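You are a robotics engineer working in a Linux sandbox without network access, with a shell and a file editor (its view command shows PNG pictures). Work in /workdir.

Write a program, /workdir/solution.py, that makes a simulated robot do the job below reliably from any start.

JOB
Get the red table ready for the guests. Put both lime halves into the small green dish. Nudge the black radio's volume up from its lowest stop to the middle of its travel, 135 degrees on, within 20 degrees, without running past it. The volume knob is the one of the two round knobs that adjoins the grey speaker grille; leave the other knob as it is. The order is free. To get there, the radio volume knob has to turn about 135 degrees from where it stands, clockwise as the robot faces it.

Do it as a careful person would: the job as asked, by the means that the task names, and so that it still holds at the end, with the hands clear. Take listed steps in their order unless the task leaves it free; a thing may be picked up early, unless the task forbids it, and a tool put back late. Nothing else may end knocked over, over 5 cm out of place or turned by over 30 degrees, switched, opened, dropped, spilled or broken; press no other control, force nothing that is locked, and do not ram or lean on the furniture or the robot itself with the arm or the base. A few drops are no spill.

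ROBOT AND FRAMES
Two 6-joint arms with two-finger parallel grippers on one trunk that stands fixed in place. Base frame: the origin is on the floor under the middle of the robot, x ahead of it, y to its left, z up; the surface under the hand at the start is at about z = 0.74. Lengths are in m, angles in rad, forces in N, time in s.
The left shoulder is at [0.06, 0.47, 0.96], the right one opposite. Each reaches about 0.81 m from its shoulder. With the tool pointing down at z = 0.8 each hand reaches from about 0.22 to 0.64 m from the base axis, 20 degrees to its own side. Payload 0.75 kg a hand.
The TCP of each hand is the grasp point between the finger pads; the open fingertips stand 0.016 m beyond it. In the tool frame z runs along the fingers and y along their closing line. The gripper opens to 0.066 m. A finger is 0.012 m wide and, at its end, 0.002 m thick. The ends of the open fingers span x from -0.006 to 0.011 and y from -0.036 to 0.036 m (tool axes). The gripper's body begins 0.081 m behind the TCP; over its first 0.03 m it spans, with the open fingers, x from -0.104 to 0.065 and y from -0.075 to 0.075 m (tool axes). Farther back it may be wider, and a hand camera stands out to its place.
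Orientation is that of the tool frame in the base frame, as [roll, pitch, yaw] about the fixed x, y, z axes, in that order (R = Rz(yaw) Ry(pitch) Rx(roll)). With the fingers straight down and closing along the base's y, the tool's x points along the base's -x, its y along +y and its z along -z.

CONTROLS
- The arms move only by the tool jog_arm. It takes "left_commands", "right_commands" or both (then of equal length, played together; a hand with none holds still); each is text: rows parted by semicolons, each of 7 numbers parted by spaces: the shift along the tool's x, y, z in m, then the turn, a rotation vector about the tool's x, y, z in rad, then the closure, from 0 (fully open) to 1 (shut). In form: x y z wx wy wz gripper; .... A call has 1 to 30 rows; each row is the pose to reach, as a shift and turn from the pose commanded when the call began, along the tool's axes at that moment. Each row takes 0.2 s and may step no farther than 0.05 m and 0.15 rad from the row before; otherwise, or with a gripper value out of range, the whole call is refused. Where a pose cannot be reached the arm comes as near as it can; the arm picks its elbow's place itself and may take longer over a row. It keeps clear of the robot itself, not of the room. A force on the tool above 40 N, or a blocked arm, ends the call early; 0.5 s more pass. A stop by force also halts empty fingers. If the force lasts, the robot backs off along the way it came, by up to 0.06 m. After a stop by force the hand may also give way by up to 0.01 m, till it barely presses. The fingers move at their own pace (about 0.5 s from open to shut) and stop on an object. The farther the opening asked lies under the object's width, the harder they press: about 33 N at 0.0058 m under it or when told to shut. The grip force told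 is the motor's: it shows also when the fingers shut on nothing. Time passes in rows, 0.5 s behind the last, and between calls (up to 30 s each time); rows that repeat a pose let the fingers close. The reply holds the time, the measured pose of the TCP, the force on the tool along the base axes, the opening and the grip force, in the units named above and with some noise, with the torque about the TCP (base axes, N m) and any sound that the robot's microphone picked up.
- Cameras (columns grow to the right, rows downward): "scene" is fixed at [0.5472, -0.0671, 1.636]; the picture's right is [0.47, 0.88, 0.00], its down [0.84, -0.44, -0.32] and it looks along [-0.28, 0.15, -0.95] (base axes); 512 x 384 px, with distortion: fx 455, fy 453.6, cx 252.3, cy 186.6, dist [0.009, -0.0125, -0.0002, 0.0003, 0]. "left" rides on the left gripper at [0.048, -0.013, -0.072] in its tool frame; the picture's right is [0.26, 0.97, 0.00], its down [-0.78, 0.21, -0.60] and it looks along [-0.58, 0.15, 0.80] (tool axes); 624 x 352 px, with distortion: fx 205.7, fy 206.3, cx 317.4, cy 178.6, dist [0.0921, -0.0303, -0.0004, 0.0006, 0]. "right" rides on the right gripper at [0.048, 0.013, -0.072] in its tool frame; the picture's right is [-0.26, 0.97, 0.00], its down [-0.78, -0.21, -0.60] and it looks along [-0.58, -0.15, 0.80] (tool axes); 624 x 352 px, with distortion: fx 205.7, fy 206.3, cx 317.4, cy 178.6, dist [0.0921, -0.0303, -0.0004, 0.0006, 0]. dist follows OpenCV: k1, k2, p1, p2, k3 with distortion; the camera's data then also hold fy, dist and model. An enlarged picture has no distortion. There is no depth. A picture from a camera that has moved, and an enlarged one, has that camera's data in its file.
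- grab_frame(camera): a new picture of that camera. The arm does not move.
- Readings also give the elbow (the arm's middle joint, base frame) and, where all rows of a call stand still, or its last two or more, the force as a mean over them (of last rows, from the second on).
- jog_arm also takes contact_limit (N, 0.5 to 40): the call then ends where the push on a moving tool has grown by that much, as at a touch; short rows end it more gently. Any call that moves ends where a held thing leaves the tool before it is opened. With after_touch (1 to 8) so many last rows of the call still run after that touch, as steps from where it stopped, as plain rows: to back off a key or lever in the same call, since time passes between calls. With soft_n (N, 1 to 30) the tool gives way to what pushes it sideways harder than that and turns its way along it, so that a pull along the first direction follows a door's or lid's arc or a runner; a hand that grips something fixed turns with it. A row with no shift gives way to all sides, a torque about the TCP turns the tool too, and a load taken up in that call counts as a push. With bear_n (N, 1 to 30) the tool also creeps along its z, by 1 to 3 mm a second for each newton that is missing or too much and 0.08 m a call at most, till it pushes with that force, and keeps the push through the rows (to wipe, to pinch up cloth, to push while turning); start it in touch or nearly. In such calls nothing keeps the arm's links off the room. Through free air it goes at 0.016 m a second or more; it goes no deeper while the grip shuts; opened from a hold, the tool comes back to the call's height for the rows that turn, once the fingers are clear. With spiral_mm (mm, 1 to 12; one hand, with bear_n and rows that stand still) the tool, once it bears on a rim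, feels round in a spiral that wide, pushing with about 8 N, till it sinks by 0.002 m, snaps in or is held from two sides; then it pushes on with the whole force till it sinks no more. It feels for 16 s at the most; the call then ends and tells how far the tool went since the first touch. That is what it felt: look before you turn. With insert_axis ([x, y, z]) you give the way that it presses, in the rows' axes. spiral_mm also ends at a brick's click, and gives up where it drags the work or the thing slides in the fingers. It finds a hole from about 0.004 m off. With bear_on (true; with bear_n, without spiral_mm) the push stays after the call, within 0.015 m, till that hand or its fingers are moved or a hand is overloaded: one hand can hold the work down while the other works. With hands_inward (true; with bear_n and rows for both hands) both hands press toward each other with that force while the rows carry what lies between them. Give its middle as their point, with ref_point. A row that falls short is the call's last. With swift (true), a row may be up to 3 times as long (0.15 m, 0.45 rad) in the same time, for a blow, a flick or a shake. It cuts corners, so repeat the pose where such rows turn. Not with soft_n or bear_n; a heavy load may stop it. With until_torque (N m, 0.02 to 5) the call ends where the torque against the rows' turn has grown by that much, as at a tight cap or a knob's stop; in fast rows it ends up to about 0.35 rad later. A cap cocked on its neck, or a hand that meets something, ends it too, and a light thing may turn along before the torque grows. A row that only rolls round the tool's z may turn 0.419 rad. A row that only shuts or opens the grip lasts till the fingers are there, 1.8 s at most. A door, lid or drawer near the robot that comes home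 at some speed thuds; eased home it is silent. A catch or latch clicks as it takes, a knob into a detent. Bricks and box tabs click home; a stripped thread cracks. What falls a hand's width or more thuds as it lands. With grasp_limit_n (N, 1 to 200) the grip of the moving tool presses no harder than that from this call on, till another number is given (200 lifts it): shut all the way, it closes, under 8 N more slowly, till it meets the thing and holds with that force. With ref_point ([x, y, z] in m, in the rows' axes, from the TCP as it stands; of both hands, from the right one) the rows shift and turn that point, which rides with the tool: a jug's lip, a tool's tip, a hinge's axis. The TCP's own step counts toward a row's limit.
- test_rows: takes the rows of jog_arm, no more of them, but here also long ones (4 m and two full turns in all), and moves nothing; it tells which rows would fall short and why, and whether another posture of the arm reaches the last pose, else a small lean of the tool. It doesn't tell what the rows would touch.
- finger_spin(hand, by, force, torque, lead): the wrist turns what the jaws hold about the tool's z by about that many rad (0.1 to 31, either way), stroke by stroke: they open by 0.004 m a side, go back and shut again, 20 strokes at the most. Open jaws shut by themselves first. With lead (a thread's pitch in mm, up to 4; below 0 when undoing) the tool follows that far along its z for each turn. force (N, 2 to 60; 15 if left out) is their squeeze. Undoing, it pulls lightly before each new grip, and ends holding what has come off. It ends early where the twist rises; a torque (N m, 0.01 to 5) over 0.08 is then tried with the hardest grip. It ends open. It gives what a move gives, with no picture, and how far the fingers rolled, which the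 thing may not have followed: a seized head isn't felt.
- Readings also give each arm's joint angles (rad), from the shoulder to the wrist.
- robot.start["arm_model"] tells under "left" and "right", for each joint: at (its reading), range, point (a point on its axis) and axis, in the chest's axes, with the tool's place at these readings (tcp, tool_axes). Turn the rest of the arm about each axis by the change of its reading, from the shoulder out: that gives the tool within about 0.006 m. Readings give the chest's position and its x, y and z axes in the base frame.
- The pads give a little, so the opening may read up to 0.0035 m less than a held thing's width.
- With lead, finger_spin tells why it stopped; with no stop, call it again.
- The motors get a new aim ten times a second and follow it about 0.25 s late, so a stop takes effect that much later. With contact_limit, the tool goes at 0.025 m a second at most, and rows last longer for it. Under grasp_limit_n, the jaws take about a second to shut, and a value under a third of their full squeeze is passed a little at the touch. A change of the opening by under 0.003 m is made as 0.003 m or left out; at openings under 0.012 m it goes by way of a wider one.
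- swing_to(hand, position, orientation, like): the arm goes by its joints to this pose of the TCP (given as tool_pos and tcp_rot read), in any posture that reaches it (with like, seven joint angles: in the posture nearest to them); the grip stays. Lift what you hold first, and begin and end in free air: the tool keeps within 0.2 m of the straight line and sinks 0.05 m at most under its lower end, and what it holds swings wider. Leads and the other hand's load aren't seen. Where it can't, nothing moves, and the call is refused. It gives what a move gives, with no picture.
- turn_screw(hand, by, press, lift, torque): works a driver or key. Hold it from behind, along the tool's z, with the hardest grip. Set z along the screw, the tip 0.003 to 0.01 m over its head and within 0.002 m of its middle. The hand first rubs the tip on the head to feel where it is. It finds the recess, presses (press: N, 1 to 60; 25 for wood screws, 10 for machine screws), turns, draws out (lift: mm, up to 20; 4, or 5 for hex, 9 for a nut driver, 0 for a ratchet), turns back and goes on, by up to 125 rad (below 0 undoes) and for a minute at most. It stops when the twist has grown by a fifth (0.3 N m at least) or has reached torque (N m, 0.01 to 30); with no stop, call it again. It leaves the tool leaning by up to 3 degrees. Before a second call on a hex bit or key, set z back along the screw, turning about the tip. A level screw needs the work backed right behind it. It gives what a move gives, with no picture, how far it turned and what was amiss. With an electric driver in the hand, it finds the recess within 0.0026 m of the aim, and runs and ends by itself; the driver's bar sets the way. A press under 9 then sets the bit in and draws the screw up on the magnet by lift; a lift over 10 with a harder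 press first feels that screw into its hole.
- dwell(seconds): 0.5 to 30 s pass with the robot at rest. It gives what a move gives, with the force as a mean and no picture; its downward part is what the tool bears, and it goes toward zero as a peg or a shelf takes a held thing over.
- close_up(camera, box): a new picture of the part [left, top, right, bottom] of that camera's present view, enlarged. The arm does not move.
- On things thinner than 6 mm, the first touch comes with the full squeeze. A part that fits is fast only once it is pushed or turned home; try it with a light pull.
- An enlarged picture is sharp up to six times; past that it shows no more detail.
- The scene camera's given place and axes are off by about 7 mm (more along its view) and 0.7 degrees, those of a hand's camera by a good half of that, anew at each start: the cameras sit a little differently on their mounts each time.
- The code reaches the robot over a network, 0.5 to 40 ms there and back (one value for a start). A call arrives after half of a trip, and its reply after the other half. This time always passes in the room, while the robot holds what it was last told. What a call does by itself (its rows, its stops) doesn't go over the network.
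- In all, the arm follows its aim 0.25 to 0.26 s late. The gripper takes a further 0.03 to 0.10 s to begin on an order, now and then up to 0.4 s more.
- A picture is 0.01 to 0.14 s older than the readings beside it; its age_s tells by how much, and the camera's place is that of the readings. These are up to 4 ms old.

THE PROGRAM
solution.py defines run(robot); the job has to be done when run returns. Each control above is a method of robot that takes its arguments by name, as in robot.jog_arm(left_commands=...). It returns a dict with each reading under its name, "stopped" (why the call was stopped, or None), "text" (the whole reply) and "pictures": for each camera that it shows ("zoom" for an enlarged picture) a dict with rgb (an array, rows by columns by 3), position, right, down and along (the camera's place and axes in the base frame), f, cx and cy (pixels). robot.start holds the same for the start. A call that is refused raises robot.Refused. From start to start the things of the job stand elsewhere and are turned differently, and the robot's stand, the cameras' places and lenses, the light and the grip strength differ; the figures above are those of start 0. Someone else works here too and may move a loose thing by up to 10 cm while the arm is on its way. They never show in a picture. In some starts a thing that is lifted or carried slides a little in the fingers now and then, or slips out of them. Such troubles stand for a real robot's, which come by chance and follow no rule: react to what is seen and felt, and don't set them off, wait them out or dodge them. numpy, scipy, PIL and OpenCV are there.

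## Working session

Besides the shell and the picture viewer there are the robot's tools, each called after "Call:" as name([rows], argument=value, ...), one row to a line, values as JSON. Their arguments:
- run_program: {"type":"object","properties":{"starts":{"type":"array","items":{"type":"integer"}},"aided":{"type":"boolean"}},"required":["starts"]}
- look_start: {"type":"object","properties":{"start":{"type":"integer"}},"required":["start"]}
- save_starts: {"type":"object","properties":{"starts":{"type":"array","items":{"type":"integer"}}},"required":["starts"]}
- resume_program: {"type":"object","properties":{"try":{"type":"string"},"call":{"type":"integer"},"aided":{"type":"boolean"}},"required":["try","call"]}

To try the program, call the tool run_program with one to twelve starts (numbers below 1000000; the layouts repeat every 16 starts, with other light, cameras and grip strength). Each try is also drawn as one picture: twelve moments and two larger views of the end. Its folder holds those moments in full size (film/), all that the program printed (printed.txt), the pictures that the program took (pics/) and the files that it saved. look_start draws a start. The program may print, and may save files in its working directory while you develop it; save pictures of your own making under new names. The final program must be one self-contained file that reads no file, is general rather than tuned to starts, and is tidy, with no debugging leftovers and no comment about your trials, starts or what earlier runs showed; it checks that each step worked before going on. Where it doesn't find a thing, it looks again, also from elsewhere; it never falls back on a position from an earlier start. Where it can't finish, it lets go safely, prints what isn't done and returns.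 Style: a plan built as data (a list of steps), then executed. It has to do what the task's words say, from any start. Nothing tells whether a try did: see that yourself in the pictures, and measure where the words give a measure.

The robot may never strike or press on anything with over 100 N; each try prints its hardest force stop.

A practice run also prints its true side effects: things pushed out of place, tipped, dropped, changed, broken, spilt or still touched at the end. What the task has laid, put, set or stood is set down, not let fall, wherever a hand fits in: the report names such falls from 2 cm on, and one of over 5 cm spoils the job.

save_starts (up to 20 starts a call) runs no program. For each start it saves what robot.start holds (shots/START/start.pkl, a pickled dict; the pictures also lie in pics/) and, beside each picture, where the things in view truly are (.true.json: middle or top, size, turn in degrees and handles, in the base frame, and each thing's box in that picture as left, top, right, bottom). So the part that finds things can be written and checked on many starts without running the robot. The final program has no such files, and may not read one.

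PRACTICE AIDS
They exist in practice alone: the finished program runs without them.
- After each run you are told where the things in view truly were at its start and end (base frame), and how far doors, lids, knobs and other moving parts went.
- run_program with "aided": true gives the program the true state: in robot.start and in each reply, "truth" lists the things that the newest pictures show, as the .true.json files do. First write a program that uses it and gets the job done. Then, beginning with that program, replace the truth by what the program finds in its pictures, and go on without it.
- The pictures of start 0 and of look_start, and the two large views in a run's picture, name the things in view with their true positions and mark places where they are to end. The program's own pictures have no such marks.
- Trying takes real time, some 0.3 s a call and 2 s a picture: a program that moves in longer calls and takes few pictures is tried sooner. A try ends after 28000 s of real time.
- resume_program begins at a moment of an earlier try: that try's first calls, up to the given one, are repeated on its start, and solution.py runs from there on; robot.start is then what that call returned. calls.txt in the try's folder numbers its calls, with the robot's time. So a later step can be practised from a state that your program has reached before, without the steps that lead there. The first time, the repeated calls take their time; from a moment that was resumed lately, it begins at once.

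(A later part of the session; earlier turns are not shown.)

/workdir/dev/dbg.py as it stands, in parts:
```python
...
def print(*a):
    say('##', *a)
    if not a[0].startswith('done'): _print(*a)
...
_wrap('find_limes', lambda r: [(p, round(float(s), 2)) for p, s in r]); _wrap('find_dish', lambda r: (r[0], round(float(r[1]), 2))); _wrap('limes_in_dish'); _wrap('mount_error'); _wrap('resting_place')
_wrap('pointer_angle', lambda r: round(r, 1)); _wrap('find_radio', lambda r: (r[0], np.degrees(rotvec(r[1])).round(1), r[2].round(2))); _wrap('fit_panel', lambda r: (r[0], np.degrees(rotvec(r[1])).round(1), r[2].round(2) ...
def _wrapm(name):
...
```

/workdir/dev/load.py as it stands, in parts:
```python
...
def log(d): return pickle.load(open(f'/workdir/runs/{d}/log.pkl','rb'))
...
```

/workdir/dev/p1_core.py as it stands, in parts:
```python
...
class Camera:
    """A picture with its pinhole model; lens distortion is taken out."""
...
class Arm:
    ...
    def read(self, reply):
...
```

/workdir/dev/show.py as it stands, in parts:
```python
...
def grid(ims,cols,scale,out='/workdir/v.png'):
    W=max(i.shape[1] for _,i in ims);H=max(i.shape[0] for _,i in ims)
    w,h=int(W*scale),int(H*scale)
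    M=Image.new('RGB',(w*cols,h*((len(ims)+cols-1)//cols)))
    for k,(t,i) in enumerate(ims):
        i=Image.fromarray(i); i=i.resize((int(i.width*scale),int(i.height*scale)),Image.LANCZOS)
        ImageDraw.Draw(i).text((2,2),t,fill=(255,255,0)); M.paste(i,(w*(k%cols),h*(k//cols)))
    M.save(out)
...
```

View /workdir/runs/008_start0/film.png

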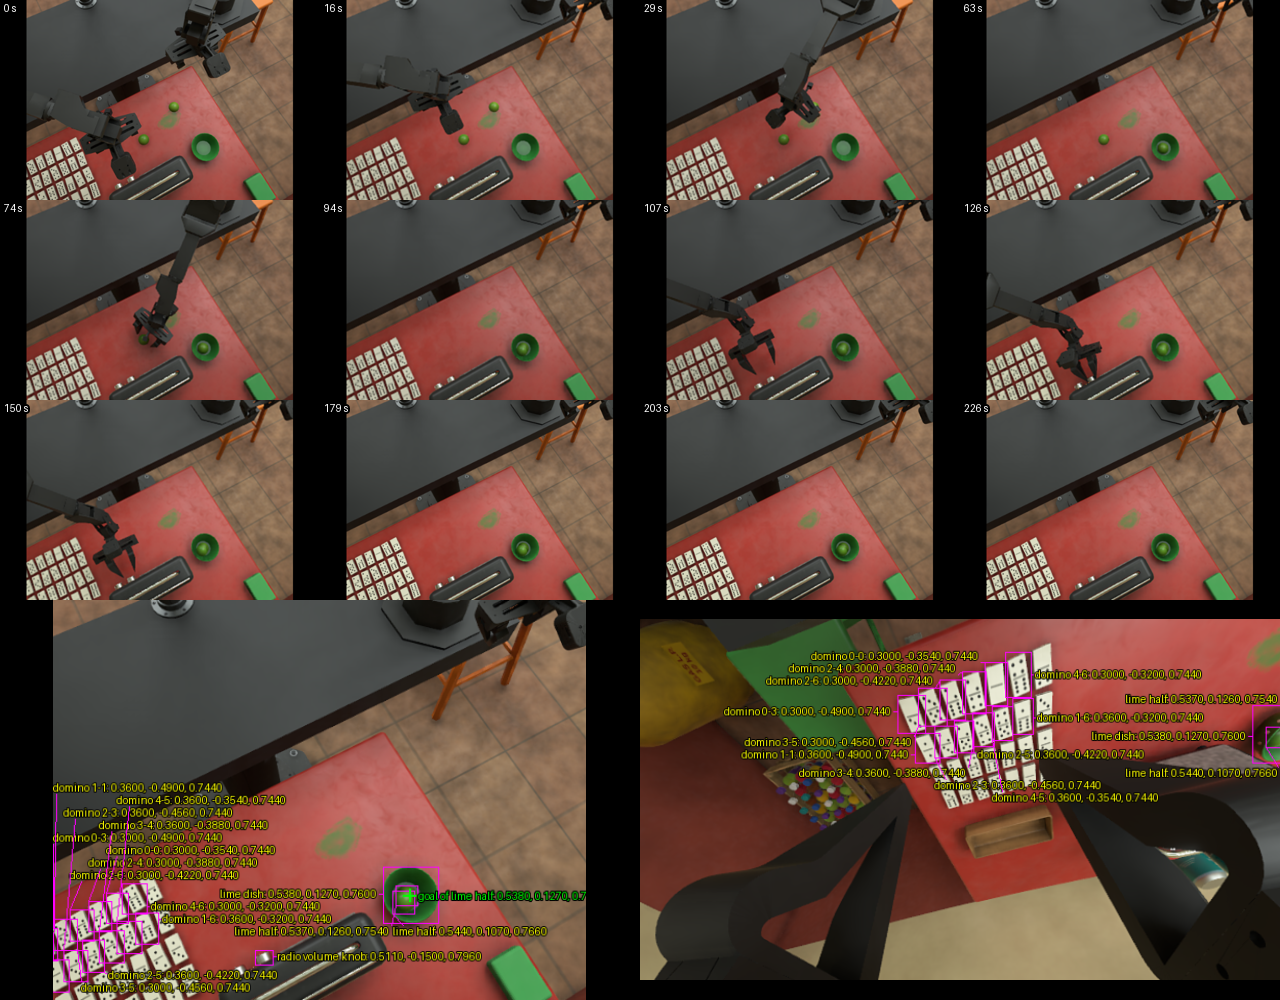

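```bash
cd /workdir; cat dev/show.py; cat dev/load.py; cut -c1-230 runs/008_start4/log.txt | sed -n 18,135p
```

```text
import sys,pickle,numpy as np
from PIL import Image,ImageDraw
def grid(ims,cols,scale,out='/workdir/v.png'):
    W=max(i.shape[1] for _,i in ims);H=max(i.shape[0] for _,i in ims)
    w,h=int(W*scale),int(H*scale)
    M=Image.new('RGB',(w*cols,h*((len(ims)+cols-1)//cols)))
    for k,(t,i) in enumerate(ims):
        i=Image.fromarray(i); i=i.resize((int(i.width*scale),int(i.height*scale)),Image.LANCZOS)
        ImageDraw.Draw(i).text((2,2),t,fill=(255,255,0)); M.paste(i,(w*(k%cols),h*(k//cols)))
    M.save(out)
if __name__=='__main__':
    cols,scale,sel=int(sys.argv[1]),float(sys.argv[2]),sys.argv[3].split(',')
    ims=[]
    for d in sys.argv[4:]:
        L=pickle.load(open(d+'/log.pkl','rb'))
        ims+=[(f"{d.split('_')[-1]} {i} {e['tag']}",e['cam']['rgb']) for i,e in enumerate(L) if 'all' in sel or e['tag'] in sel or str(i) in sel]
    grid(ims,cols,scale)
import pickle,sys,glob,json
for f in sorted(glob.glob('/workdir/dev/p[0-9]_*.py')): exec(compile(open(f).read(),f,'exec'))
np.set_printoptions(precision=4, suppress=True, linewidth=160)
sys.path.insert(0,'/workdir/dev')
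from show import grid
def cam_of(e):
    c=Camera.__new__(Camera); c.__dict__.update(e['cam']); return c
def log(d): return pickle.load(open(f'/workdir/runs/{d}/log.pkl','rb'))
def dots(im,px,ok=None):
    im=im.copy()
    for i,p in enumerate(px):
        if np.abs(p).max()<5000: cv2.circle(im,(int(round(p[0])),int(round(p[1]))),1,(0,255,255) if ok is None or ok[i] else (255,0,255),-1)
    return im
## done: right camera aligned with its fingers
 mv r 23.3 1 [ 0.29 -0.14 0.93] e [ 1.3 -3. -1.2] F [1.0, 0.1, 5.1] w 0.0659 
 fit_panel #5 (([ 0.4555, -0.1091, 0.7993]), ([-0.1, 0.9, -1.9]), ([0.98, 0.85, 0.97]))
 fit_panel #5 (([ 0.4553, -0.1091, 0.7994]), ([-0.2, 0.9, -2. ]), ([1. , 0.94, 0.97]))
 find_radio #5 (([ 0.4553, -0.1091, 0.7994]), ([-0.2, 0.9, -2. ]), ([1. , 0.94, 0.97]))
## done: radio found
> survey
 mv r 26.1 1 [ 0.27 -0.42 1.03] e [-0.3 4.6 3. ] F [-8.6, -1.8, -6.7] w 0.0659 
 find_dish #5 (([0.3904, 0.2297, 0.7859]), 0.73)
 find_dish #6 None
 find_limes #6 [(([ 0.3976, -0.0284, 0.7384]), 1.0), (([0.2742, 0.1768, 0.7382]), 1.0)]
 find_limes #7 [(([ 0.3975, -0.0295, 0.7354]), 0.98)]
 find_limes #8 [(([0.2744, 0.176 , 0.7338]), 1.0)]
 mv l 29.3 1 [0.33 0.14 0.98] e [ 0.5 2.3 -2. ] F [-10.7, 12.6, -5.0] w 0.0659 
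 find_dish #9 (([0.3759, 0.243 , 0.7884]), 0.84)
 find_dish #10 (([0.3751, 0.2444, 0.7914]), 0.84)
 limes_in_dish #10 0
 find_limes #10 [(([0.2606, 0.1903, 0.7153]), 1.0)]
 mv l 32.3 1 [0.27 0.42 1.03] e [-3. -1.2 -1.8] F [10.8, -3.8, 3.1] w 0.0659 
> pick left [0.2744 0.176 0.74 ] 30 -8
 mv l 35.5 1 [0.291 0.186 0.882] e [ 2.4 -0.2 3.1] F [-7.3, 9.0, 0.9] w 0.0659 
 mv l 36.3 1 [0.289 0.184 0.863] e [ 1.4 -3.9 2. ] F [2.8, 0.2, 5.3] w 0.0659 
 find_limes #11 [(([0.2667, 0.1862, 0.7315]), 1.0)]
 mv l 37.8 1 [0.274 0.19 0.795] e [ 1.  1.4 -1.4] F [2.9, -1.9, 6.2] w 0.0659 
 find_limes #12 [(([0.2691, 0.1844, 0.736 ]), 1.0)]
 twist [-0.8 -1.  0. ] [ 1.2 -0.5 0.2]
 mv l 38.8 1 [0.275 0.186 0.778] e [ 3.2 -0.9 0.6] F [-6.5, 8.3, 5.0] w 0.0659 
 mv l 39.6 1 [0.275 0.186 0.778] e [ 0.8 0.9 -0.9] F [1.5, -1.2, 4.3] w 0.0659 
 find_limes #13 [(([0.27 , 0.1832, 0.7364]), 1.0)]
 mv l 40.8 1 [0.272 0.184 0.755] e [2.1 0. 1.6] F [2.9, 0.2, 13.7] w 0.0659 
 find_limes #14 [(([0.27 , 0.1833, 0.7377]), 0.98)]
 grip l 46.4 (0, 6) 0.0618 5.0 
 mv l 47.7 1 [0.273 0.186 0.759] e [-0.2 0.3 -1.9] F [3.4, -5.6, -3.7] w 0.0541 
 grip l 48.4 (0, 6) 0.0448 1.7 
 mv l 49.2 1 [0.273 0.186 0.759] e [ 0.4 0.6 -2.3] F [8.1, -9.9, -1.2] w 0.0394 
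 grip l 49.9 (0, 6) 0.0394 4.7 
 mv l 51.0 1 [0.273 0.187 0.768] e [-3.2 3.2 -4.7] F [6.2, -9.0, -9.6] w 0.0394 
> put_in_dish left
 mv l 53.2 1 [0.27 0.19 0.811] e [ 1.6 3.9 -0. ] F [-5.1, 6.0, 0.7] w 0.024 stopped in row 4 (left hand): the held thing left the tool; the commanded pose is now the measured one
## first lime half in the dish: the left arm stopped: stopped in row 4 (left hand): the held thing left the tool; the commanded pose is now the measured one
> set_down left [0.2691 0.1849 0.7377]
 mv l 54.0 1 [0.273 0.187 0.809] e [ 0.  0.1 -2.3] F [-6.0, 7.4, 3.8] w 0.0099 
## first lime half in the dish: the half slipped out of the fingers
> survey
 grip l 55.2 (0.066,) 0.0659 0.0 
 mv l 56.5 1 [0.28 0.191 0.866] e [ 1.2 0.3 -2.5] F [-1.6, -0.9, -8.9] w 0.0659 
 mv l 59.0 1 [0.27 0.42 1.03] e [-4.7 2.9 1.9] F [2.5, -1.5, -8.3] w 0.0659 
 find_dish #14 (([0.3906, 0.2298, 0.7858]), 0.73)
 find_dish #15 None
 find_limes #15 [(([ 0.3975, -0.0285, 0.7385]), 1.0), (([0.2709, 0.1851, 0.7384]), 0.71)]
 find_limes #16 [(([ 0.3974, -0.0295, 0.7357]), 0.96)]
 find_limes #17 [(([0.2708, 0.1855, 0.7336]), 1.0)]
 mv l 62.4 1 [0.33 0.14 0.98] e [ 2.1 0.9 -0.5] F [-10.8, 12.4, -4.7] w 0.0659 
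 find_dish #18 (([0.378 , 0.2395, 0.7856]), 0.86)
 find_dish #19 (([0.377 , 0.241 , 0.7899]), 0.86)
 limes_in_dish #19 0
 find_limes #19 [(([0.2578, 0.1954, 0.7133]), 1.0)]
 mv l 65.5 1 [0.27 0.42 1.03] e [-1.5 -1.4 -4.8] F [10.9, -3.6, 3.2] w 0.0659 
> pick left [0.2708 0.1855 0.74 ] 20 -8
 mv l 68.5 1 [0.289 0.192 0.882] e [-2.6 -2.1 2.6] F [-7.7, 9.0, 0.9] w 0.0659 
 mv l 69.2 1 [0.287 0.191 0.863] e [-3.1 1. -1.5] F [1.1, -0.5, 6.1] w 0.0659 
 find_limes #20 [(([0.2659, 0.1931, 0.7319]), 1.0)]
 mv l 70.7 1 [0.274 0.196 0.795] e [ 0.9 -2.1 -1.3] F [2.0, -1.5, 5.4] w 0.0659 
 find_limes #21 [(([0.2665, 0.1923, 0.7361]), 1.0)]
 twist [-0.6 -0.  0.1] [ 1.7 -0.3 0.2]
 mv l 71.7 1 [0.272 0.194 0.779] e [ 1.  1.5 -0.8] F [2.1, -0.7, 5.0] w 0.0659 
 find_limes #22 [(([0.2666, 0.1918, 0.7371]), 0.98)]
 mv l 72.9 1 [0.269 0.193 0.756] e [-0.2 0.2 1.1] F [2.0, -1.0, 10.7] w 0.0653 
 find_limes #23 [(([0.2662, 0.192 , 0.738 ]), 0.96)]
 grip l 78.5 (0, 6) 0.0528 5.0 
 mv l 79.8 1 [0.269 0.191 0.759] e [ 2.6 -2.7 0.1] F [-2.4, 3.7, -5.4] w 0.039 
 grip l 80.5 (0, 6) 0.0378 4.0 
 mv l 81.7 1 [0.272 0.188 0.772] e [ 0.7 -3.5 -2.9] F [-1.8, 1.3, -10.6] w 0.0378 
> put_in_dish left
 mv l 83.3 1 [0.272 0.185 0.815] e [ 4.5 -2.1 2.2] F [-0.1, 0.6, -10.7] w 0.0378 
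 mv l 84.0 1 [0.272 0.185 0.815] e [ 2.3 -0.6 1.7] F [9.9, -9.7, -6.2] w 0.0378 
 mv l 86.3 1 [0.375 0.242 0.815] e [ 2.8 -4.1 0.4] F [-10.3, 6.0, 4.1] w 0.0378 
 find_dish #24 (([0.3843, 0.2369, 0.7819]), 0.78)
 find_limes #24 [(([0.3763, 0.2384, 0.7961]), 0.85)]
 find_limes #24 []
 resting_place #24 [0.   0.   0.0067]
 mv l 87.7 1 [0.386 0.236 0.805] e [-0.6 -0.3 -0. ] F [-10.2, 7.0, 3.6] w 0.0378 
 find_dish #25 (([0.3844, 0.2366, 0.7815]), 0.69)
 mv l 89.3 1 [0.386 0.236 0.768] e [-3.3 1.6 -2. ] F [-1.3, 0.8, 5.5] w 0.0378 
 grip l 90.3 (0.046599999999999996,) 0.0467 0.0 
 mv l 91.8 1 [0.383 0.238 0.836] e [ 0.7 -1.2 1.2] F [-0.6, 1.0, -8.7] w 0.0467 
 grip l 92.8 (0.066,) 0.0659 0.1 
> survey
 mv l 95.1 1 [0.27 0.42 1.03] e [0.1 1.2 1.2] F [1.7, -1.2, -8.3] w 0.0659 
 find_dish #25 (([0.3904, 0.2298, 0.7858]), 0.73)
 find_dish #26 None
 find_limes #26 [(([ 0.3976, -0.0285, 0.7385]), 1.0), (([0.3901, 0.2349, 0.7385]), 1.0)]
 find_limes #27 [(([ 0.3975, -0.0295, 0.7356]), 0.98)]
 find_limes #28 [(([0.3887, 0.2334, 0.7385]), 0.81)]
 mv l 98.6 1 [0.33 0.14 0.98] e [-2.8 0.4 1.7] F [-10.4, 11.8, -4.8] w 0.0659 
 find_dish #29 (([0.3771, 0.2383, 0.7842]), 0.84)
 find_dish #30 (([0.3761, 0.2393, 0.7888]), 0.86)
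 limes_in_dish #30 1
 find_limes #30 [(([0.3769, 0.2527, 0.724 ]), 1.0)]
 mv l 101.7 1 [0.27 0.42 1.03] e [-4.6 -2.1 -1.7] F [10.2, -3.2, 3.1] w 0.0659 
> pick left [ 0.3975 -0.0295 0.74 ] 0 32
 mv l 106.1 1 [ 0.323 -0.03  0.865] e [ 5.6 2.4 -1.1] F [-5.6, 19.0, 0.5] w 0.0659 
 mv l 106.9 1 [ 0.333 -0.03  0.848] e [ 0.7 -2.6 0. ] F [-7.2, 18.1, 2.7] w 0.0659 
 find_limes #31 [(([ 0.4005, -0.0176, 0.739 ]), 1.0)]
 mv l 108.3 1 [ 0.368 -0.018 0.796] e [-0.4 -1.8 0.9] F [-0.3, -2.4, 5.0] w 0.0659 
 find_limes #32 [(([ 0.3998, -0.0177, 0.7406]), 1.0)]
 twist [ 0.2 -0.3 0.1] [ 1.5 -0.6 0.2]
 mv l 109.3 1 [ 0.379 -0.017 0.78 ] e [ 1.5 -2.4 -0.6] F [-8.1, 17.1, 4.5] w 0.0659 
 find_limes #33 [(([ 0.3996, -0.0173, 0.7409]), 1.0)]
 mv l 110.5 1 [ 0.391 -0.017 0.76 ] e [0.4 0.2 2.1] F [-9.1, 16.1, 6.1] w 0.0659 
 find_limes #34 [(([ 0.3992, -0.0173, 0.741 ]), 0.96)]
 grip l 113.2 (0, 6) 0.0374 4.1 
 mv l 114.3 1 [ 0.394 -0.019 0.774] e [ -2.2  4.4 -11.5] F [-0.9, 3.3, -4.5] w 0.0374 
 mv l 115.5 1 [ 0.394 -0.019 0.774] e [ -2.8  6.4 -11.5] F [-1.2, 1.9, -4.9] w 0.0374 
 mv l 116.8 1 [ 0.394 -0.019 0.774] e [-1.7 1. -8.5] F [-1.7, 3.4, -2.6] w 0.0374 
> put_in_dish left
 mv l 119.4 1 [ 0.392 -0.018 0.817] e [ -3.2  6. -17. ] F [4.6, -10.5, -0.8] w 0.0211 stopped in row 4 (left hand): the held thing left the tool; the commanded pose is now the measured one
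## first lime half in the dish: the left arm stopped: stopped in row 4 (left hand): the held thing left the tool; the commanded pose is now the measured one
```

```bash
cd /workdir; python3 dev/show.py 4 0.62 8,11,12,13,14,19,20,21,22,23,24,51 runs/008_start0
```

```text
(no output)
```

View /workdir/v.png

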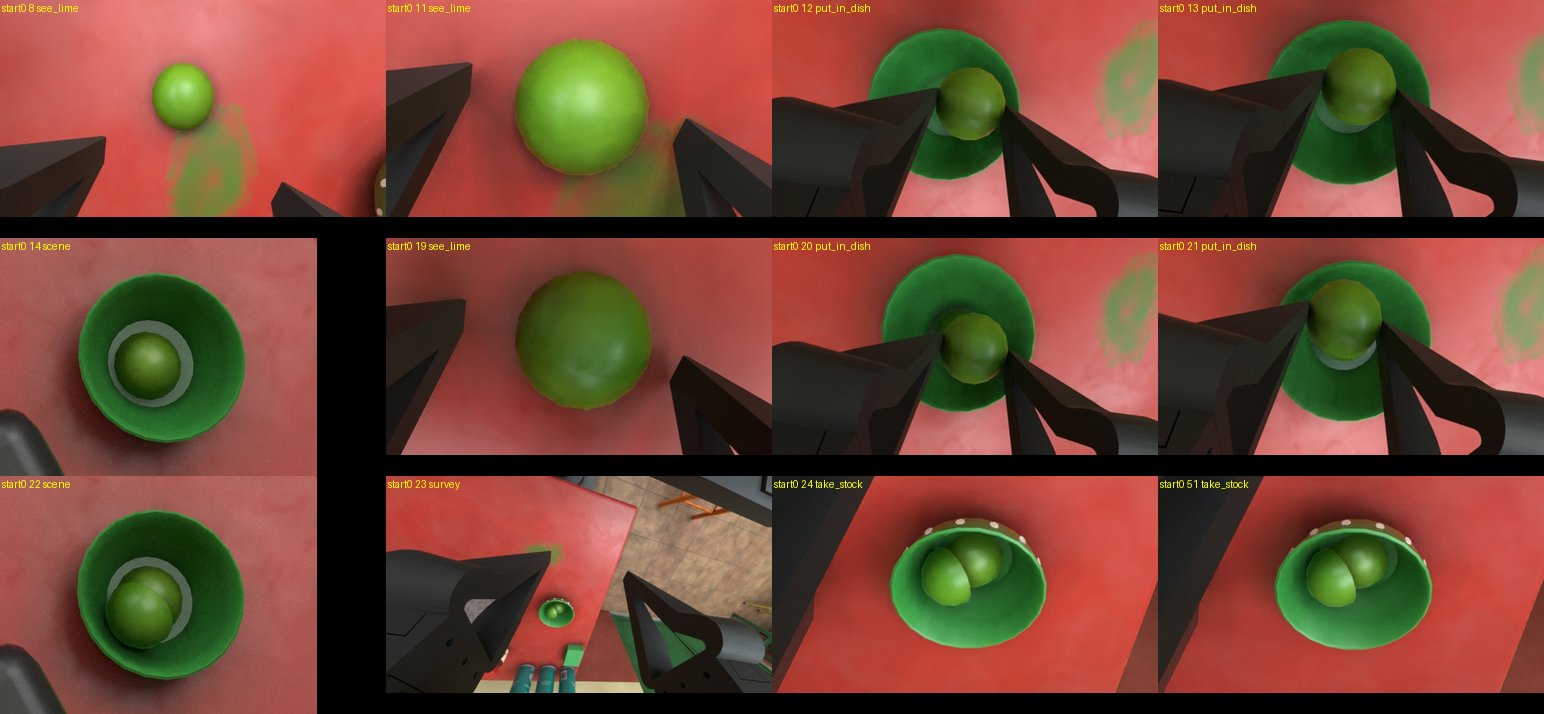

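```bash
cd /workdir; cut -c1-200 runs/008_start4/log.txt | sed -n 136,225p | grep -v "^ mv.*w 0.06"; echo ======; cut -c1-200 runs/008_start7/log.txt | sed -n 20,140p
```

```text
> set_down left [ 0.3992 -0.0195 0.741 ]
 mv l 120.4 1 [ 0.389 -0.012 0.815] e [-1.2 1.1 -6.7] F [1.9, -3.9, -6.8] w 0.0006 
 mv l 121.2 1 [ 0.389 -0.012 0.815] e [-0.1 0.3 -0.1] F [11.5, -23.5, -6.2] w 0.0006 
 mv l 121.9 1 [ 0.394 -0.019 0.815] e [-0.1 0.1 0.8] F [-7.8, 18.0, 3.3] w 0.0006 
## first lime half in the dish: the half slipped out of the fingers
> survey
 grip l 123.0 (0.066,) 0.0659 0.0 
 find_dish #34 (([0.3904, 0.2297, 0.7858]), 0.73)
 find_dish #35 None
 find_limes #35 [(([ 0.393 , -0.0206, 0.7386]), 1.0), (([0.3901, 0.235 , 0.7385]), 1.0)]
 find_limes #36 [(([ 0.3931, -0.0217, 0.7356]), 0.96)]
 find_limes #37 [(([0.3886, 0.2334, 0.7386]), 0.83)]
 find_dish #38 (([0.3789, 0.238 , 0.7856]), 0.88)
 find_dish #39 (([0.378 , 0.2399, 0.7898]), 0.86)
 limes_in_dish #39 1
 find_limes #39 [(([0.3791, 0.2533, 0.7225]), 1.0)]
> pick left [ 0.3931 -0.0217 0.74 ] 0 32
 find_limes #40 [(([ 0.396 , -0.0095, 0.7402]), 1.0)]
 find_limes #41 []
## first lime half in the dish: the half is no longer where it was seen
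> survey
 find_dish #41 (([0.3905, 0.2297, 0.7858]), 0.73)
 find_dish #42 None
 find_limes #42 [(([0.3895, 0.0446, 0.7385]), 1.0), (([0.3902, 0.235 , 0.7385]), 1.0)]
 find_limes #43 [(([0.3892, 0.0435, 0.7363]), 0.96)]
 find_limes #44 [(([0.3886, 0.2335, 0.7386]), 0.85)]
 find_dish #45 (([0.379 , 0.2385, 0.7853]), 0.88)
 find_dish #46 (([0.3779, 0.2395, 0.7897]), 0.88)
 limes_in_dish #46 1
 find_limes #46 [(([0.3794, 0.2536, 0.7225]), 1.0)]
> pick left [0.3892 0.0435 0.74 ] -150 -24
 find_limes #47 [(([0.3802, 0.0583, 0.7312]), 1.0)]
 find_limes #48 [(([0.3831, 0.056 , 0.7351]), 1.0)]
 twist [-0.3 -2.5 -1.3] [-0.4 1.4 0.8]
 find_limes #49 [(([0.3847, 0.0542, 0.7363]), 1.0)]
 find_limes #50 [(([0.3841, 0.0534, 0.7366]), 1.0)]
 grip l 167.8 (0, 6) 0.0387 3.7 
 mv l 168.9 1 [0.38 0.049 0.769] e [ -2.2  5.4 -10.8] F [-1.1, 1.7, -8.0] w 0.039 
 mv l 170.1 1 [0.38 0.049 0.769] e [-0.5 1.2 -2.8] F [5.5, -10.3, -9.0] w 0.039 
> put_in_dish left
 mv l 171.8 1 [0.379 0.05 0.812] e [ 0.3 -1.4 1.3] F [0.1, 0.3, -8.1] w 0.039 
 mv l 177.9 3 [0.379 0.245 0.812] e [ 0.2 -2.6 0.5] F [-13.3, 8.0, 1.8] w 0.039 
 find_dish #51 (([0.3842, 0.2391, 0.7822]), 0.7)
 find_limes #51 [(([0.3733, 0.2457, 0.7945]), 0.83)]
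 find_limes #51 []
 resting_place #51 [-0.016  0.002  0.0229]
 mv l 179.1 1 [0.374 0.237 0.804] e [-0.7 0.1 1.5] F [2.8, -1.7, 5.9] w 0.039 
 find_dish #52 (([0.3841, 0.2394, 0.782 ]), 0.69)
 mv l 180.3 1 [0.374 0.237 0.783] e [-2.4 1.1 -1.6] F [-1.0, 1.2, 5.3] w 0.039 
 grip l 181.3 (0.046599999999999996,) 0.047 0.0 
 mv l 182.8 1 [0.385 0.231 0.849] e [-0.9 -2.2 1.4] F [-1.0, 0.8, -8.3] w 0.047 
 grip l 183.8 (0.066,) 0.0659 0.1 
> survey
 find_dish #52 (([0.3893, 0.2304, 0.7857]), 0.69)
 find_dish #53 None
 find_limes #53 [(([0.3865, 0.239 , 0.7412]), 0.83)]
 find_limes #54 []
 find_dish #55 (([0.3714, 0.2433, 0.7866]), 0.8)
 find_dish #56 (([0.3712, 0.2447, 0.7893]), 0.72)
 limes_in_dish #56 1
 find_limes #56 [(([0.3554, 0.2462, 0.7758]), 0.73)]
 find_dish #57 None
 find_limes #57 []
 find_dish #58 (([0.3752, 0.2392, 0.7896]), 1.0)
 find_dish #59 (([0.3751, 0.2397, 0.7932]), 0.97)
 limes_in_dish #59 1
 find_limes #59 [(([0.3581, 0.2452, 0.7683]), 0.62)]
======
 find_radio #4 (([ 0.4713, -0.2055, 0.8115]), ([-1.1, -1.3, 0. ]), ([0.96, 1. , 0.94]))
## done: radio found
> survey
 mv r 23.3 1 [ 0.27 -0.42 1.03] e [0.4 1. 1.7] F [-9.9, -1.4, -8.4] w 0.066 
 find_dish #4 (([0.3902, 0.152 , 0.7857]), 0.66)
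 find_dish #5 None
 find_limes #5 [(([0.2896, 0.1005, 0.7382]), 1.0), (([ 0.4048, -0.0985, 0.7396]), 1.0)]
 find_limes #6 [(([0.2893, 0.0999, 0.7345]), 1.0)]
 find_limes #7 [(([ 0.4042, -0.099 , 0.7383]), 1.0)]
 mv l 26.5 1 [0.33 0.14 0.98] e [-1.5 -2.1 3.2] F [-11.9, 13.7, -6.7] w 0.066 
 find_dish #8 (([0.3822, 0.1472, 0.7847]), 1.0)
 find_dish #9 (([0.381 , 0.1493, 0.7887]), 1.0)
 limes_in_dish #9 0
 find_limes #9 [(([ 0.3706, -0.103 , 0.7342]), 1.0), (([0.2739, 0.1067, 0.7173]), 1.0), (([0.3327, 0.0226, 0.7794]), 0.48)]
 find_limes #10 [(([ 0.3699, -0.0994, 0.737 ]), 1.0)]
 find_limes #11 []
 mv l 29.6 1 [0.27 0.42 1.03] e [-2.9 -1.9 1.7] F [10.2, -3.5, 4.2] w 0.066 
> pick left [0.2893 0.0999 0.74 ] 30 0
 mv l 34.0 1 [0.289 0.1  0.883] e [ 2.4 0.3 -0.2] F [-8.4, 13.6, -1.7] w 0.066 
 mv l 34.7 1 [0.289 0.1  0.863] e [-0.1 0.2 -0.7] F [2.7, -4.1, 5.7] w 0.066 
 find_limes #12 [(([0.2733, 0.1058, 0.7276]), 1.0)]
 mv l 36.2 1 [0.273 0.106 0.791] e [ 0.8 -0.3 -2.2] F [2.5, -3.0, 5.0] w 0.066 
 find_limes #13 [(([0.2687, 0.1021, 0.7338]), 0.98)]
 twist [-2.2 4.1 0.7] [-0.2 4.6 -0.7]
 mv l 37.2 1 [0.265 0.1  0.776] e [ 2.1 1.4 -0.6] F [2.8, -3.8, 6.5] w 0.066 
 find_limes #14 [(([0.2655, 0.0988, 0.7356]), 0.98)]
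 mv l 38.4 1 [0.265 0.099 0.754] e [ 1.9 -4.3 2.4] F [-6.7, 13.2, 5.7] w 0.066 
 find_limes #15 [(([0.2666, 0.0998, 0.7367]), 0.79)]
 grip l 41.0 (0, 6) 0.0387 6.0 
 mv l 42.2 1 [0.268 0.093 0.768] e [ 0.8 -2.2 -7.1] F [0.9, -1.4, -9.7] w 0.0387 
> put_in_dish left
 mv l 43.8 1 [0.269 0.091 0.811] e [ 1.4 -3.7 0.5] F [-1.3, 3.5, -9.6] w 0.0387 
 mv l 46.1 1 [0.359 0.144 0.811] e [-0.2 -5.7 5.6] F [-9.4, 9.6, 4.0] w 0.0387 
 find_dish #16 (([0.3725, 0.1516, 0.78 ]), 0.59)
 find_limes #16 [(([0.3618, 0.1377, 0.798 ]), 0.85)]
 find_limes #16 []
 resting_place #16 [0.002 0.  0.005]
 mv l 48.4 1 [0.372 0.152 0.803] e [-2.2 -2. -0.2] F [-6.0, 5.3, -1.2] w 0.0195 stopped in row 2 (left hand): the held thing left the tool; the commanded pose is now the measured one
## first lime half in the dish: the left arm stopped: stopped in row 2 (left hand): the held thing left the tool; the commanded pose is now the measured one
 grip l 49.5 (0.066,) 0.0658 0.0 
 mv l 50.8 1 [0.37 0.151 0.862] e [-0.3 0.6 -2.8] F [-3.1, 1.2, -9.2] w 0.0658 
 mv l 53.4 1 [0.27 0.42 1.03] e [-4. -1.7 2.5] F [0.0, -1.2, -9.9] w 0.0658 
> survey
 find_dish #16 (([0.3929, 0.153 , 0.7855]), 0.67)
 find_dish #17 None
 find_limes #17 [(([ 0.4049, -0.0985, 0.7396]), 1.0), (([0.4021, 0.1517, 0.7392]), 1.0)]
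 find_limes #18 [(([ 0.4042, -0.099 , 0.7384]), 1.0)]
 find_limes #19 [(([0.4012, 0.1508, 0.7374]), 0.9)]
 mv l 56.7 1 [0.33 0.14 0.98] e [ 1.6 -0.2 0.1] F [-11.3, 13.4, -5.8] w 0.0658 
 find_dish #20 (([0.3659, 0.1494, 0.7796]), 1.0)
 find_dish #21 (([0.3651, 0.1515, 0.7832]), 1.0)
 limes_in_dish #21 1
 find_limes #21 [(([ 0.3533, -0.1009, 0.7299]), 1.0), (([0.375 , 0.1508, 0.7184]), 1.0), (([0.3173, 0.0235, 0.776 ]), 0.48)]
 find_limes #22 [(([ 0.3528, -0.0977, 0.7318]), 1.0)]
 find_limes #23 []
 mv l 60.0 1 [0.27 0.42 1.03] e [-3.2 -3.2 -4.1] F [10.8, -3.4, 4.0] w 0.0658 
> pick left [ 0.3528 -0.0977 0.74 ] -20 32
 mv l 65.0 1 [ 0.283 -0.072 0.865] e [ 3.6 2.9 -0.6] F [-3.5, 20.4, 0.7] w 0.0658 
 mv l 65.7 1 [ 0.293 -0.076 0.848] e [11.  3.5 2. ] F [-5.1, 20.6, 3.4] w 0.0658 
 mv l 66.5 1 [ 0.293 -0.076 0.848] e [ 0.2 -2.2 -0.5] F [3.0, -11.6, 2.5] w 0.0658 
 find_limes #24 [(([ 0.3718, -0.1046, 0.738 ]), 1.0)]
 mv l 67.9 1 [ 0.341 -0.094 0.795] e [ 0.2 2.2 -2.1] F [-7.9, 21.6, 4.9] w 0.0658 
 find_limes #25 [(([ 0.3734, -0.1022, 0.7413]), 1.0)]
 twist [ 0.9 -2.5 1.4] [-2.4 2.6 -0.9]
 mv l 68.9 1 [ 0.356 -0.093 0.782] e [ 0.6 -2.1 -0.9] F [-8.5, 21.8, 6.6] w 0.0658 
 find_limes #26 [(([ 0.3758, -0.1003, 0.7422]), 0.94)]
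 mv l 70.2 1 [ 0.368 -0.097 0.761] e [-0.2 -1.4 2.2] F [-13.2, 25.5, 10.2] w 0.066 
 find_limes #27 [(([ 0.3758, -0.1005, 0.7425]), 0.92)]
 grip l 73.0 (0, 6) 0.038 3.8 
 mv l 74.1 1 [ 0.37 -0.099 0.774] e [ -0.8  3.4 -11.6] F [-1.1, 6.5, -2.2] w 0.0382 
 mv l 75.2 1 [ 0.37 -0.099 0.774] e [-2.3 4.2 -9.5] F [-6.0, 17.3, -1.3] w 0.0382 
 mv l 76.2 1 [ 0.37 -0.099 0.774] e [-1.2 1. -8.1] F [3.7, -10.9, -0.4] w 0.038 
> put_in_dish left
 mv l 77.8 1 [ 0.369 -0.098 0.817] e [ -2.5  5.9 -17.7] F [-1.4, 4.6, -8.1] w 0.038 
 mv l 78.8 1 [ 0.369 -0.098 0.817] e [-0.9 0.4 -3.2] F [7.3, -22.6, -7.2] w 0.038 
 mv l 81.3 1 [0.382 0.148 0.817] e [ 1.7 -4.3 7.1] F [7.3, -12.9, -7.0] w 0.038 
 find_dish #28 None
 find_dish #29 None
## first lime half in the dish: the dish is no longer where it was seen
> set_down left [ 0.3755 -0.1015 0.7425]
 mv l 84.2 1 [ 0.37 -0.1  0.815] e [-1.6 1.1 -0.6] F [-9.7, 25.3, 2.1] w 0.038 
 mv l 86.1 1 [ 0.37 -0.1  0.764] e [ 0.8 -2.2 1.1] F [-8.4, 21.8, 5.6] w 0.038 
 grip l 87.0 (0.046599999999999996,) 0.047 0.2 
 mv l 88.6 1 [ 0.353 -0.096 0.832] e [-1.7 0.5 -6.3] F [9.6, -24.2, -6.7] w 0.047 
 grip l 89.5 (0.066,) 0.066 0.1 
 mv l 90.9 1 [ 0.321 -0.084 0.877] e [-3.8 0.2 0.9] F [8.2, -23.5, -4.1] w 0.066 
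 mv l 94.6 1 [0.27 0.42 1.03] e [-0.2 -1.9 7.7] F [0.2, -1.0, -9.1] w 0.066 
> survey
 find_dish #29 (([0.3927, 0.153 , 0.7857]), 0.66)
 find_dish #30 None
 find_limes #30 [(([ 0.4061, -0.1026, 0.7398]), 1.0), (([0.4022, 0.1519, 0.7389]), 1.0)]
 find_limes #31 [(([ 0.4053, -0.1029, 0.7389]), 1.0)]
 find_limes #32 [(([0.4013, 0.1507, 0.7371]), 1.0)]
 mv l 97.9 1 [0.33 0.14 0.98] e [0.6 1.5 5. ] F [-11.9, 12.7, -6.6] w 0.066 
 find_dish #33 (([0.3731, 0.1571, 0.783 ]), 1.0)
 find_dish #34 (([0.3724, 0.1594, 0.7868]), 1.0)
 limes_in_dish #34 1
 find_limes #34 [(([ 0.3629, -0.0964, 0.7202]), 1.0), (([0.3839, 0.16 , 0.7224]), 1.0), (([0.3243, 0.0329, 0.7754]), 0.52)]
 find_limes #35 [(([ 0.3625, -0.093 , 0.7215]), 1.0)]
 find_limes #36 []
 mv l 101.2 1 [0.27 0.42 1.03] e [-3.8 -4.3 -2.6] F [10.7, -3.5, 4.3] w 0.066 
> pick left [ 0.3625 -0.093  0.74 ] -20 32
 mv l 106.2 1 [ 0.292 -0.067 0.865] e [ 3.4 4.7 -3.6] F [-3.8, 19.5, 1.0] w 0.066 
 mv l 107.1 1 [ 0.302 -0.071 0.848] e [ 1.9 -3.3 1.2] F [-4.3, 12.9, 3.7] w 0.066 
 find_limes #37 [(([ 0.3762, -0.1034, 0.7413]), 0.94)]
 mv l 108.5 1 [ 0.346 -0.092 0.798] e [ 1.4 -0.9 -2.1] F [-8.3, 21.4, 4.8] w 0.066 
 find_limes #38 []
## first lime half in the dish: the half is no longer where it was seen
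 mv l 109.7 1 [ 0.317 -0.082 0.847] e [ -0.8  1.9 -16.9] F [7.7, -20.3, -6.3] w 0.066 
 mv l 110.6 1 [ 0.317 -0.082 0.847] e [-1.  1.7 -4.7] F [6.3, -24.1, -4.8] w 0.066 
 mv l 114.4 1 [0.27 0.42 1.03] e [-3.9 -4.5 4.6] F [1.2, -1.6, -9.4] w 0.066 
> survey
 find_dish #38 (([0.3929, 0.1529, 0.7856]), 0.67)
 find_dish #39 None
 find_limes #39 [(([ 0.4441, -0.013 , 0.7395]), 1.0), (([0.4022, 0.1518, 0.739 ]), 1.0)]
 find_limes #40 [(([ 0.443 , -0.0134, 0.739 ]), 1.0)]
 find_limes #41 [(([0.4013, 0.1507, 0.7371]), 0.94)]
 mv l 117.7 1 [0.33 0.14 0.98] e [1.3 1.5 5.5] F [-12.4, 12.9, -5.6] w 0.066 
 find_dish #42 (([0.3734, 0.1575, 0.7833]), 1.0)
 find_dish #43 (([0.3726, 0.1593, 0.7872]), 1.0)
 limes_in_dish #43 1
```

```bash
cd /workdir; python3 - <<'E'
exec(open('dev/load.py').read())
ims=[]
for d,idx in (('008_start4',(6,26,53,59,51,52)),('008_start7',(5,17,28,29,16,38))):
    L=log(d)
    ims+=[(f'{d[-2:]} {i}',L[i]['cam']['rgb']) for i in idx]
grid(ims,4,0.62)
E
cut -c1-200 runs/008_start7/log.txt | sed -n 141,165p
```

```text
 find_limes #43 [(([0.3843, 0.1604, 0.7211]), 1.0), (([0.3242, 0.034 , 0.776 ]), 0.5)]
 find_limes #44 []
 mv l 120.9 1 [0.27 0.42 1.03] e [-5. -2.2 -3.9] F [10.7, -2.9, 5.0] w 0.066 
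## first lime half in the dish: a half or the dish is out of reach
> survey
 find_dish #44 (([0.3932, 0.1526, 0.7854]), 0.67)
 find_dish #45 None
 find_limes #45 [(([ 0.4441, -0.013 , 0.7395]), 1.0), (([0.4021, 0.1517, 0.7391]), 1.0)]
 find_limes #46 [(([ 0.4432, -0.0135, 0.7386]), 1.0)]
 find_limes #47 [(([0.4014, 0.1507, 0.7369]), 0.92)]
 mv l 124.9 1 [0.33 0.14 0.98] e [ 1.1 -4.9 2. ] F [-12.2, 12.6, -5.4] w 0.066 
 find_dish #48 (([0.3734, 0.1567, 0.783 ]), 1.0)
 find_dish #49 (([0.3731, 0.1584, 0.7872]), 1.0)
 limes_in_dish #49 1
 find_limes #49 [(([0.3851, 0.1606, 0.7188]), 1.0), (([0.3246, 0.0323, 0.7742]), 0.48)]
 find_limes #50 []
 mv l 128.2 1 [0.27 0.42 1.03] e [-4.3 -4.9 -0.8] F [10.0, -2.4, 4.0] w 0.066 
## first lime half in the dish: a half or the dish is out of reach
> survey
 find_dish #50 (([0.3931, 0.1529, 0.7855]), 0.67)
 find_dish #51 None
 find_limes #51 [(([ 0.444 , -0.013 , 0.7395]), 1.0), (([0.4021, 0.1516, 0.7391]), 1.0)]
 find_limes #52 [(([ 0.4432, -0.0135, 0.7387]), 1.0)]
 find_limes #53 [(([0.4014, 0.1507, 0.7369]), 0.98)]
 mv l 132.4 1 [0.33 0.14 0.98] e [ 2.4 0.5 -2.9] F [-11.1, 13.2, -5.8] w 0.066 
```

View /workdir/v.png

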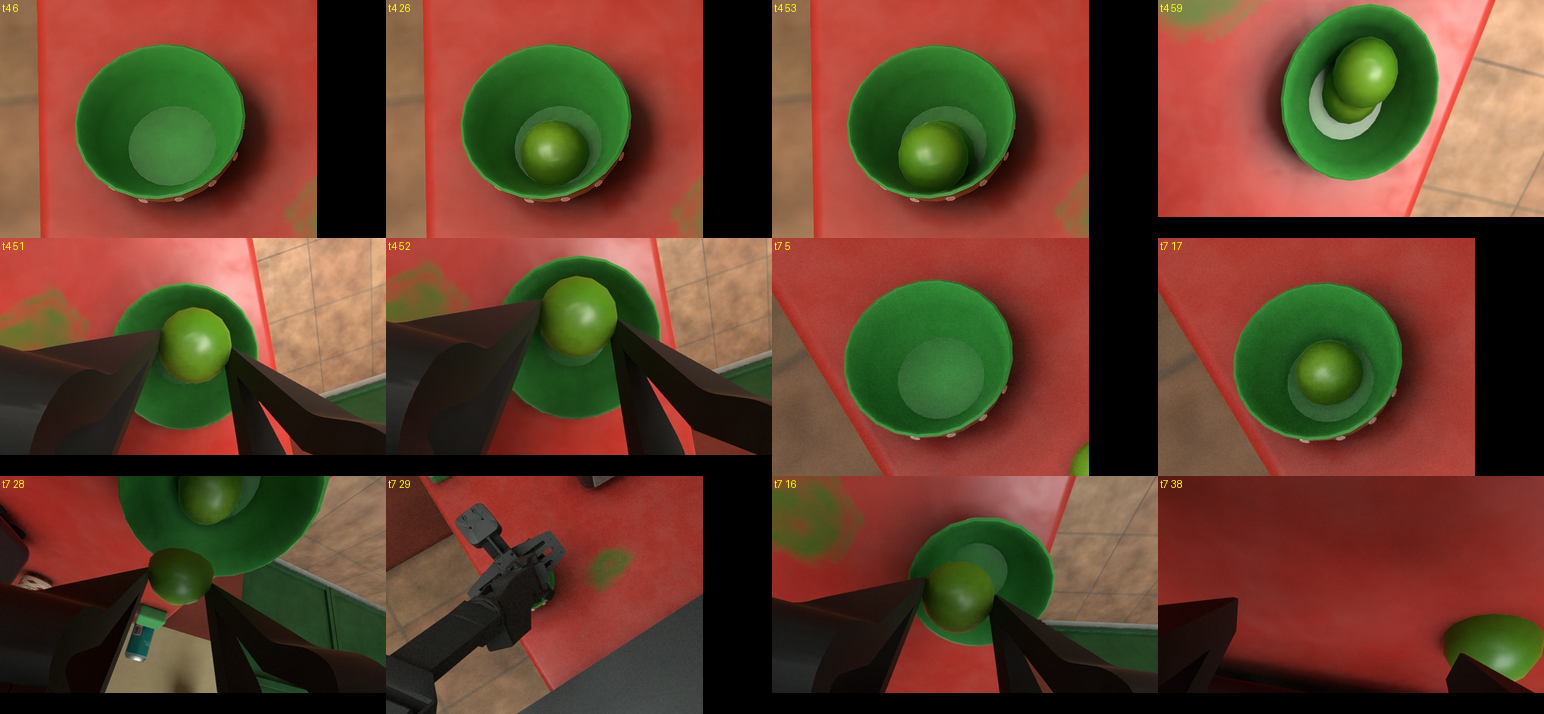

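```bash
cd /workdir; for s in 4 7 13; do echo start $s; grep -E "pointer_angle|turn_knob|grip r .*\(0, 12|heard|volume" runs/008_start$s/log.txt | cut -c1-100 | sed -e 's/ mv r.*heard/ heard/' | tr '\n' ';' | sed -e 's/pointer_angle//g; s/> turn_knob right//g; s/\(\.[0-9]\)[0-9]\{5,\}/\1/g'; echo; done; grep -B8 "volume knob is no" runs/008_start7/log.txt | cut -c1-170; python3 -c "
import json
for t in json.load(open('shots/0/pics/000_scene.true.json')) if 0 else []: pass
"; ls shots/0 shots/0/pics 2>/dev/null | head; grep -v domino shots/0/*/*scene*.true.json | head -c 1500
```

```text
start 4
  #110 1.0; -22.1 44.3; grip r 323.2 (0, 12) 0.0285 12.3 ;  #117 31.3; -17.1 34.2; grip r 335.6 (0, 12) 0.0282 12.1 ;  #120 68.4; -16.4 32.8; grip r 345.3 (0, 12) 0.0282 12.3 ; heard:click;  #123 90.6; -21.7 43.4; grip r 355.2 (0, 12) 0.0288 13.2 ;  #126 121.6; -6.2 12.4; grip r 364.9 (0, 12) 0.0269 12.3 ;  #129 128.4;## done: volume knob at the middle of its travel;
start 7
  #114 1.4; -34.3 44.3; grip r 219.3 (0, 12) 0.029 10.5 ;  #119 37.7; -38.4 48.3; grip r 230.8 (0, 12) 0.0293 9.4 ;  #122 89.7; -34.7 44.7; grip r 247.1 (0, 12) 0.0295 9.8 ;  #129 127.1; -3.6 7.2;## volume knob at the middle of its travel: the volume knob is no longer where it was seen;  #135 128.2;## done: volume knob at the middle of its travel;
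start 13
  #33 0.4; -36.2 44.3; grip r 133.6 (0, 12) 0.0293 9.8 ;  #40 39.0; -39.1 47.2; grip r 145.6 (0, 12) 0.0294 10.1 ;  #43 91.6; -33.7 41.8; grip r 157.1 (0, 12) 0.0293 10.0 ;  #46 127.6;## done: volume knob at the middle of its travel;
 mv r 252.7 1 [ 0.435 -0.196 0.818] e [-0.3 2.1 -0.1] F [7.0, 8.6, -13.0] w 0.0403 
 fit_panel #129 (([ 0.4621, -0.1967, 0.8025]), ([-0.8, -0.7, 2.3]), ([1. , 0.65, 0.08]))
 pointer_angle #129 127.1
> turn_knob right -3.6333885424572756 7.266777084914551
 mv r 253.5 1 [ 0.441 -0.197 0.816] e [-0.5 -0.4 0.2] F [-0.8, 2.8, -11.0] w 0.0403 
 fit_panel #130 (([ 0.4619, -0.1968, 0.8023]), ([-0.7, -0.3, 2.4]), ([1. , 0.67, 0.08]))
 mv r 254.8 1 [ 0.455 -0.197 0.808] e [-0.7 -0.2 -3.9] F [-7.4, -5.9, 5.8] w 0.0403 
 fit_panel #131 (([ 0.4625, -0.1971, 0.8027]), ([-0.9, 0.2, 2. ]), ([0.92, 0.35, 0.02]))
## volume knob at the middle of its travel: the volume knob is no longer where it was seen
shots/0:
pics
start.pkl

shots/0/pics:
000_left.json
000_left.png
000_left.true.json
000_right.json
000_right.png
```

```bash
cd /workdir; python3 - <<'E'
import json
t=json.load(open('shots/0/pics/000_scene.true.json'))
t=t if isinstance(t,list) else t.get('things',t)
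for x in t:
    if 'domino' not in json.dumps(x): print(json.dumps(x)[:330])
exec(open('dev/load.py').read())
import pickle
ims=[]
for s in range(16):
    st=pickle.load(open(f'shots/{s}/start.pkl','rb'))
    c=Camera(st['pictures']['scene']); ims.append((f'{s} {c.position.round(2)}',c.rgb))
grid(ims,4,0.75)
E
```

```text
{"name": "lime half", "centre": [0.403, -0.054, 0.75], "size": [0.042, 0.042, 0.019], "yaw": -124.0, "tilt": 0, "foot_top_z": [0.74, 0.759], "box": [215, 257, 236, 279]}
{"name": "lime dish", "centre": [0.537, 0.128, 0.76], "size": [0.1, 0.095, 0.041], "yaw": -73.0, "tilt": 0, "foot_top_z": [0.74, 0.781], "box": [317, 255, 371, 310]}
{"name": "lime half", "centre": [0.346, 0.11, 0.75], "size": [0.042, 0.042, 0.019], "yaw": 77.0, "tilt": 0, "foot_top_z": [0.74, 0.759], "box": [273, 196, 293, 216]}
{"name": "radio volume knob", "centre": [0.511, -0.152, 0.796], "handles": [[0.509, -0.152, 0.796]], "moves": "turns", "axis": [1.0, 0.0, 0.0], "pivot": [0.519, -0.152, 0.796], "now": 0.0, "shut_open": [0.0, 270.0], "box": [193, 337, 210, 350]}
{"name": "radio", "centre": [0.562, -0.1, 0.836], "size": [0.26, 0.086, 0.192], "yaw": -90.0, "tilt": 0, "foot_top_z": [0.74, 0.932], "handles": [[0.562, -0.1, 0.924]], "box": [158, 298, 321, 386]}
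{"name": "radio tuning knob", "centre": [0.511, -0.199, 0.796], "handles": [[0.509, -0.199, 0.796]], "moves": "turns", "axis": [1.0, 0.0, 0.0], "pivot": [0.519, -0.199, 0.796], "now": 0.0, "shut_open": [0.0, 270.0], "box": [169, 350, 186, 365]}
```

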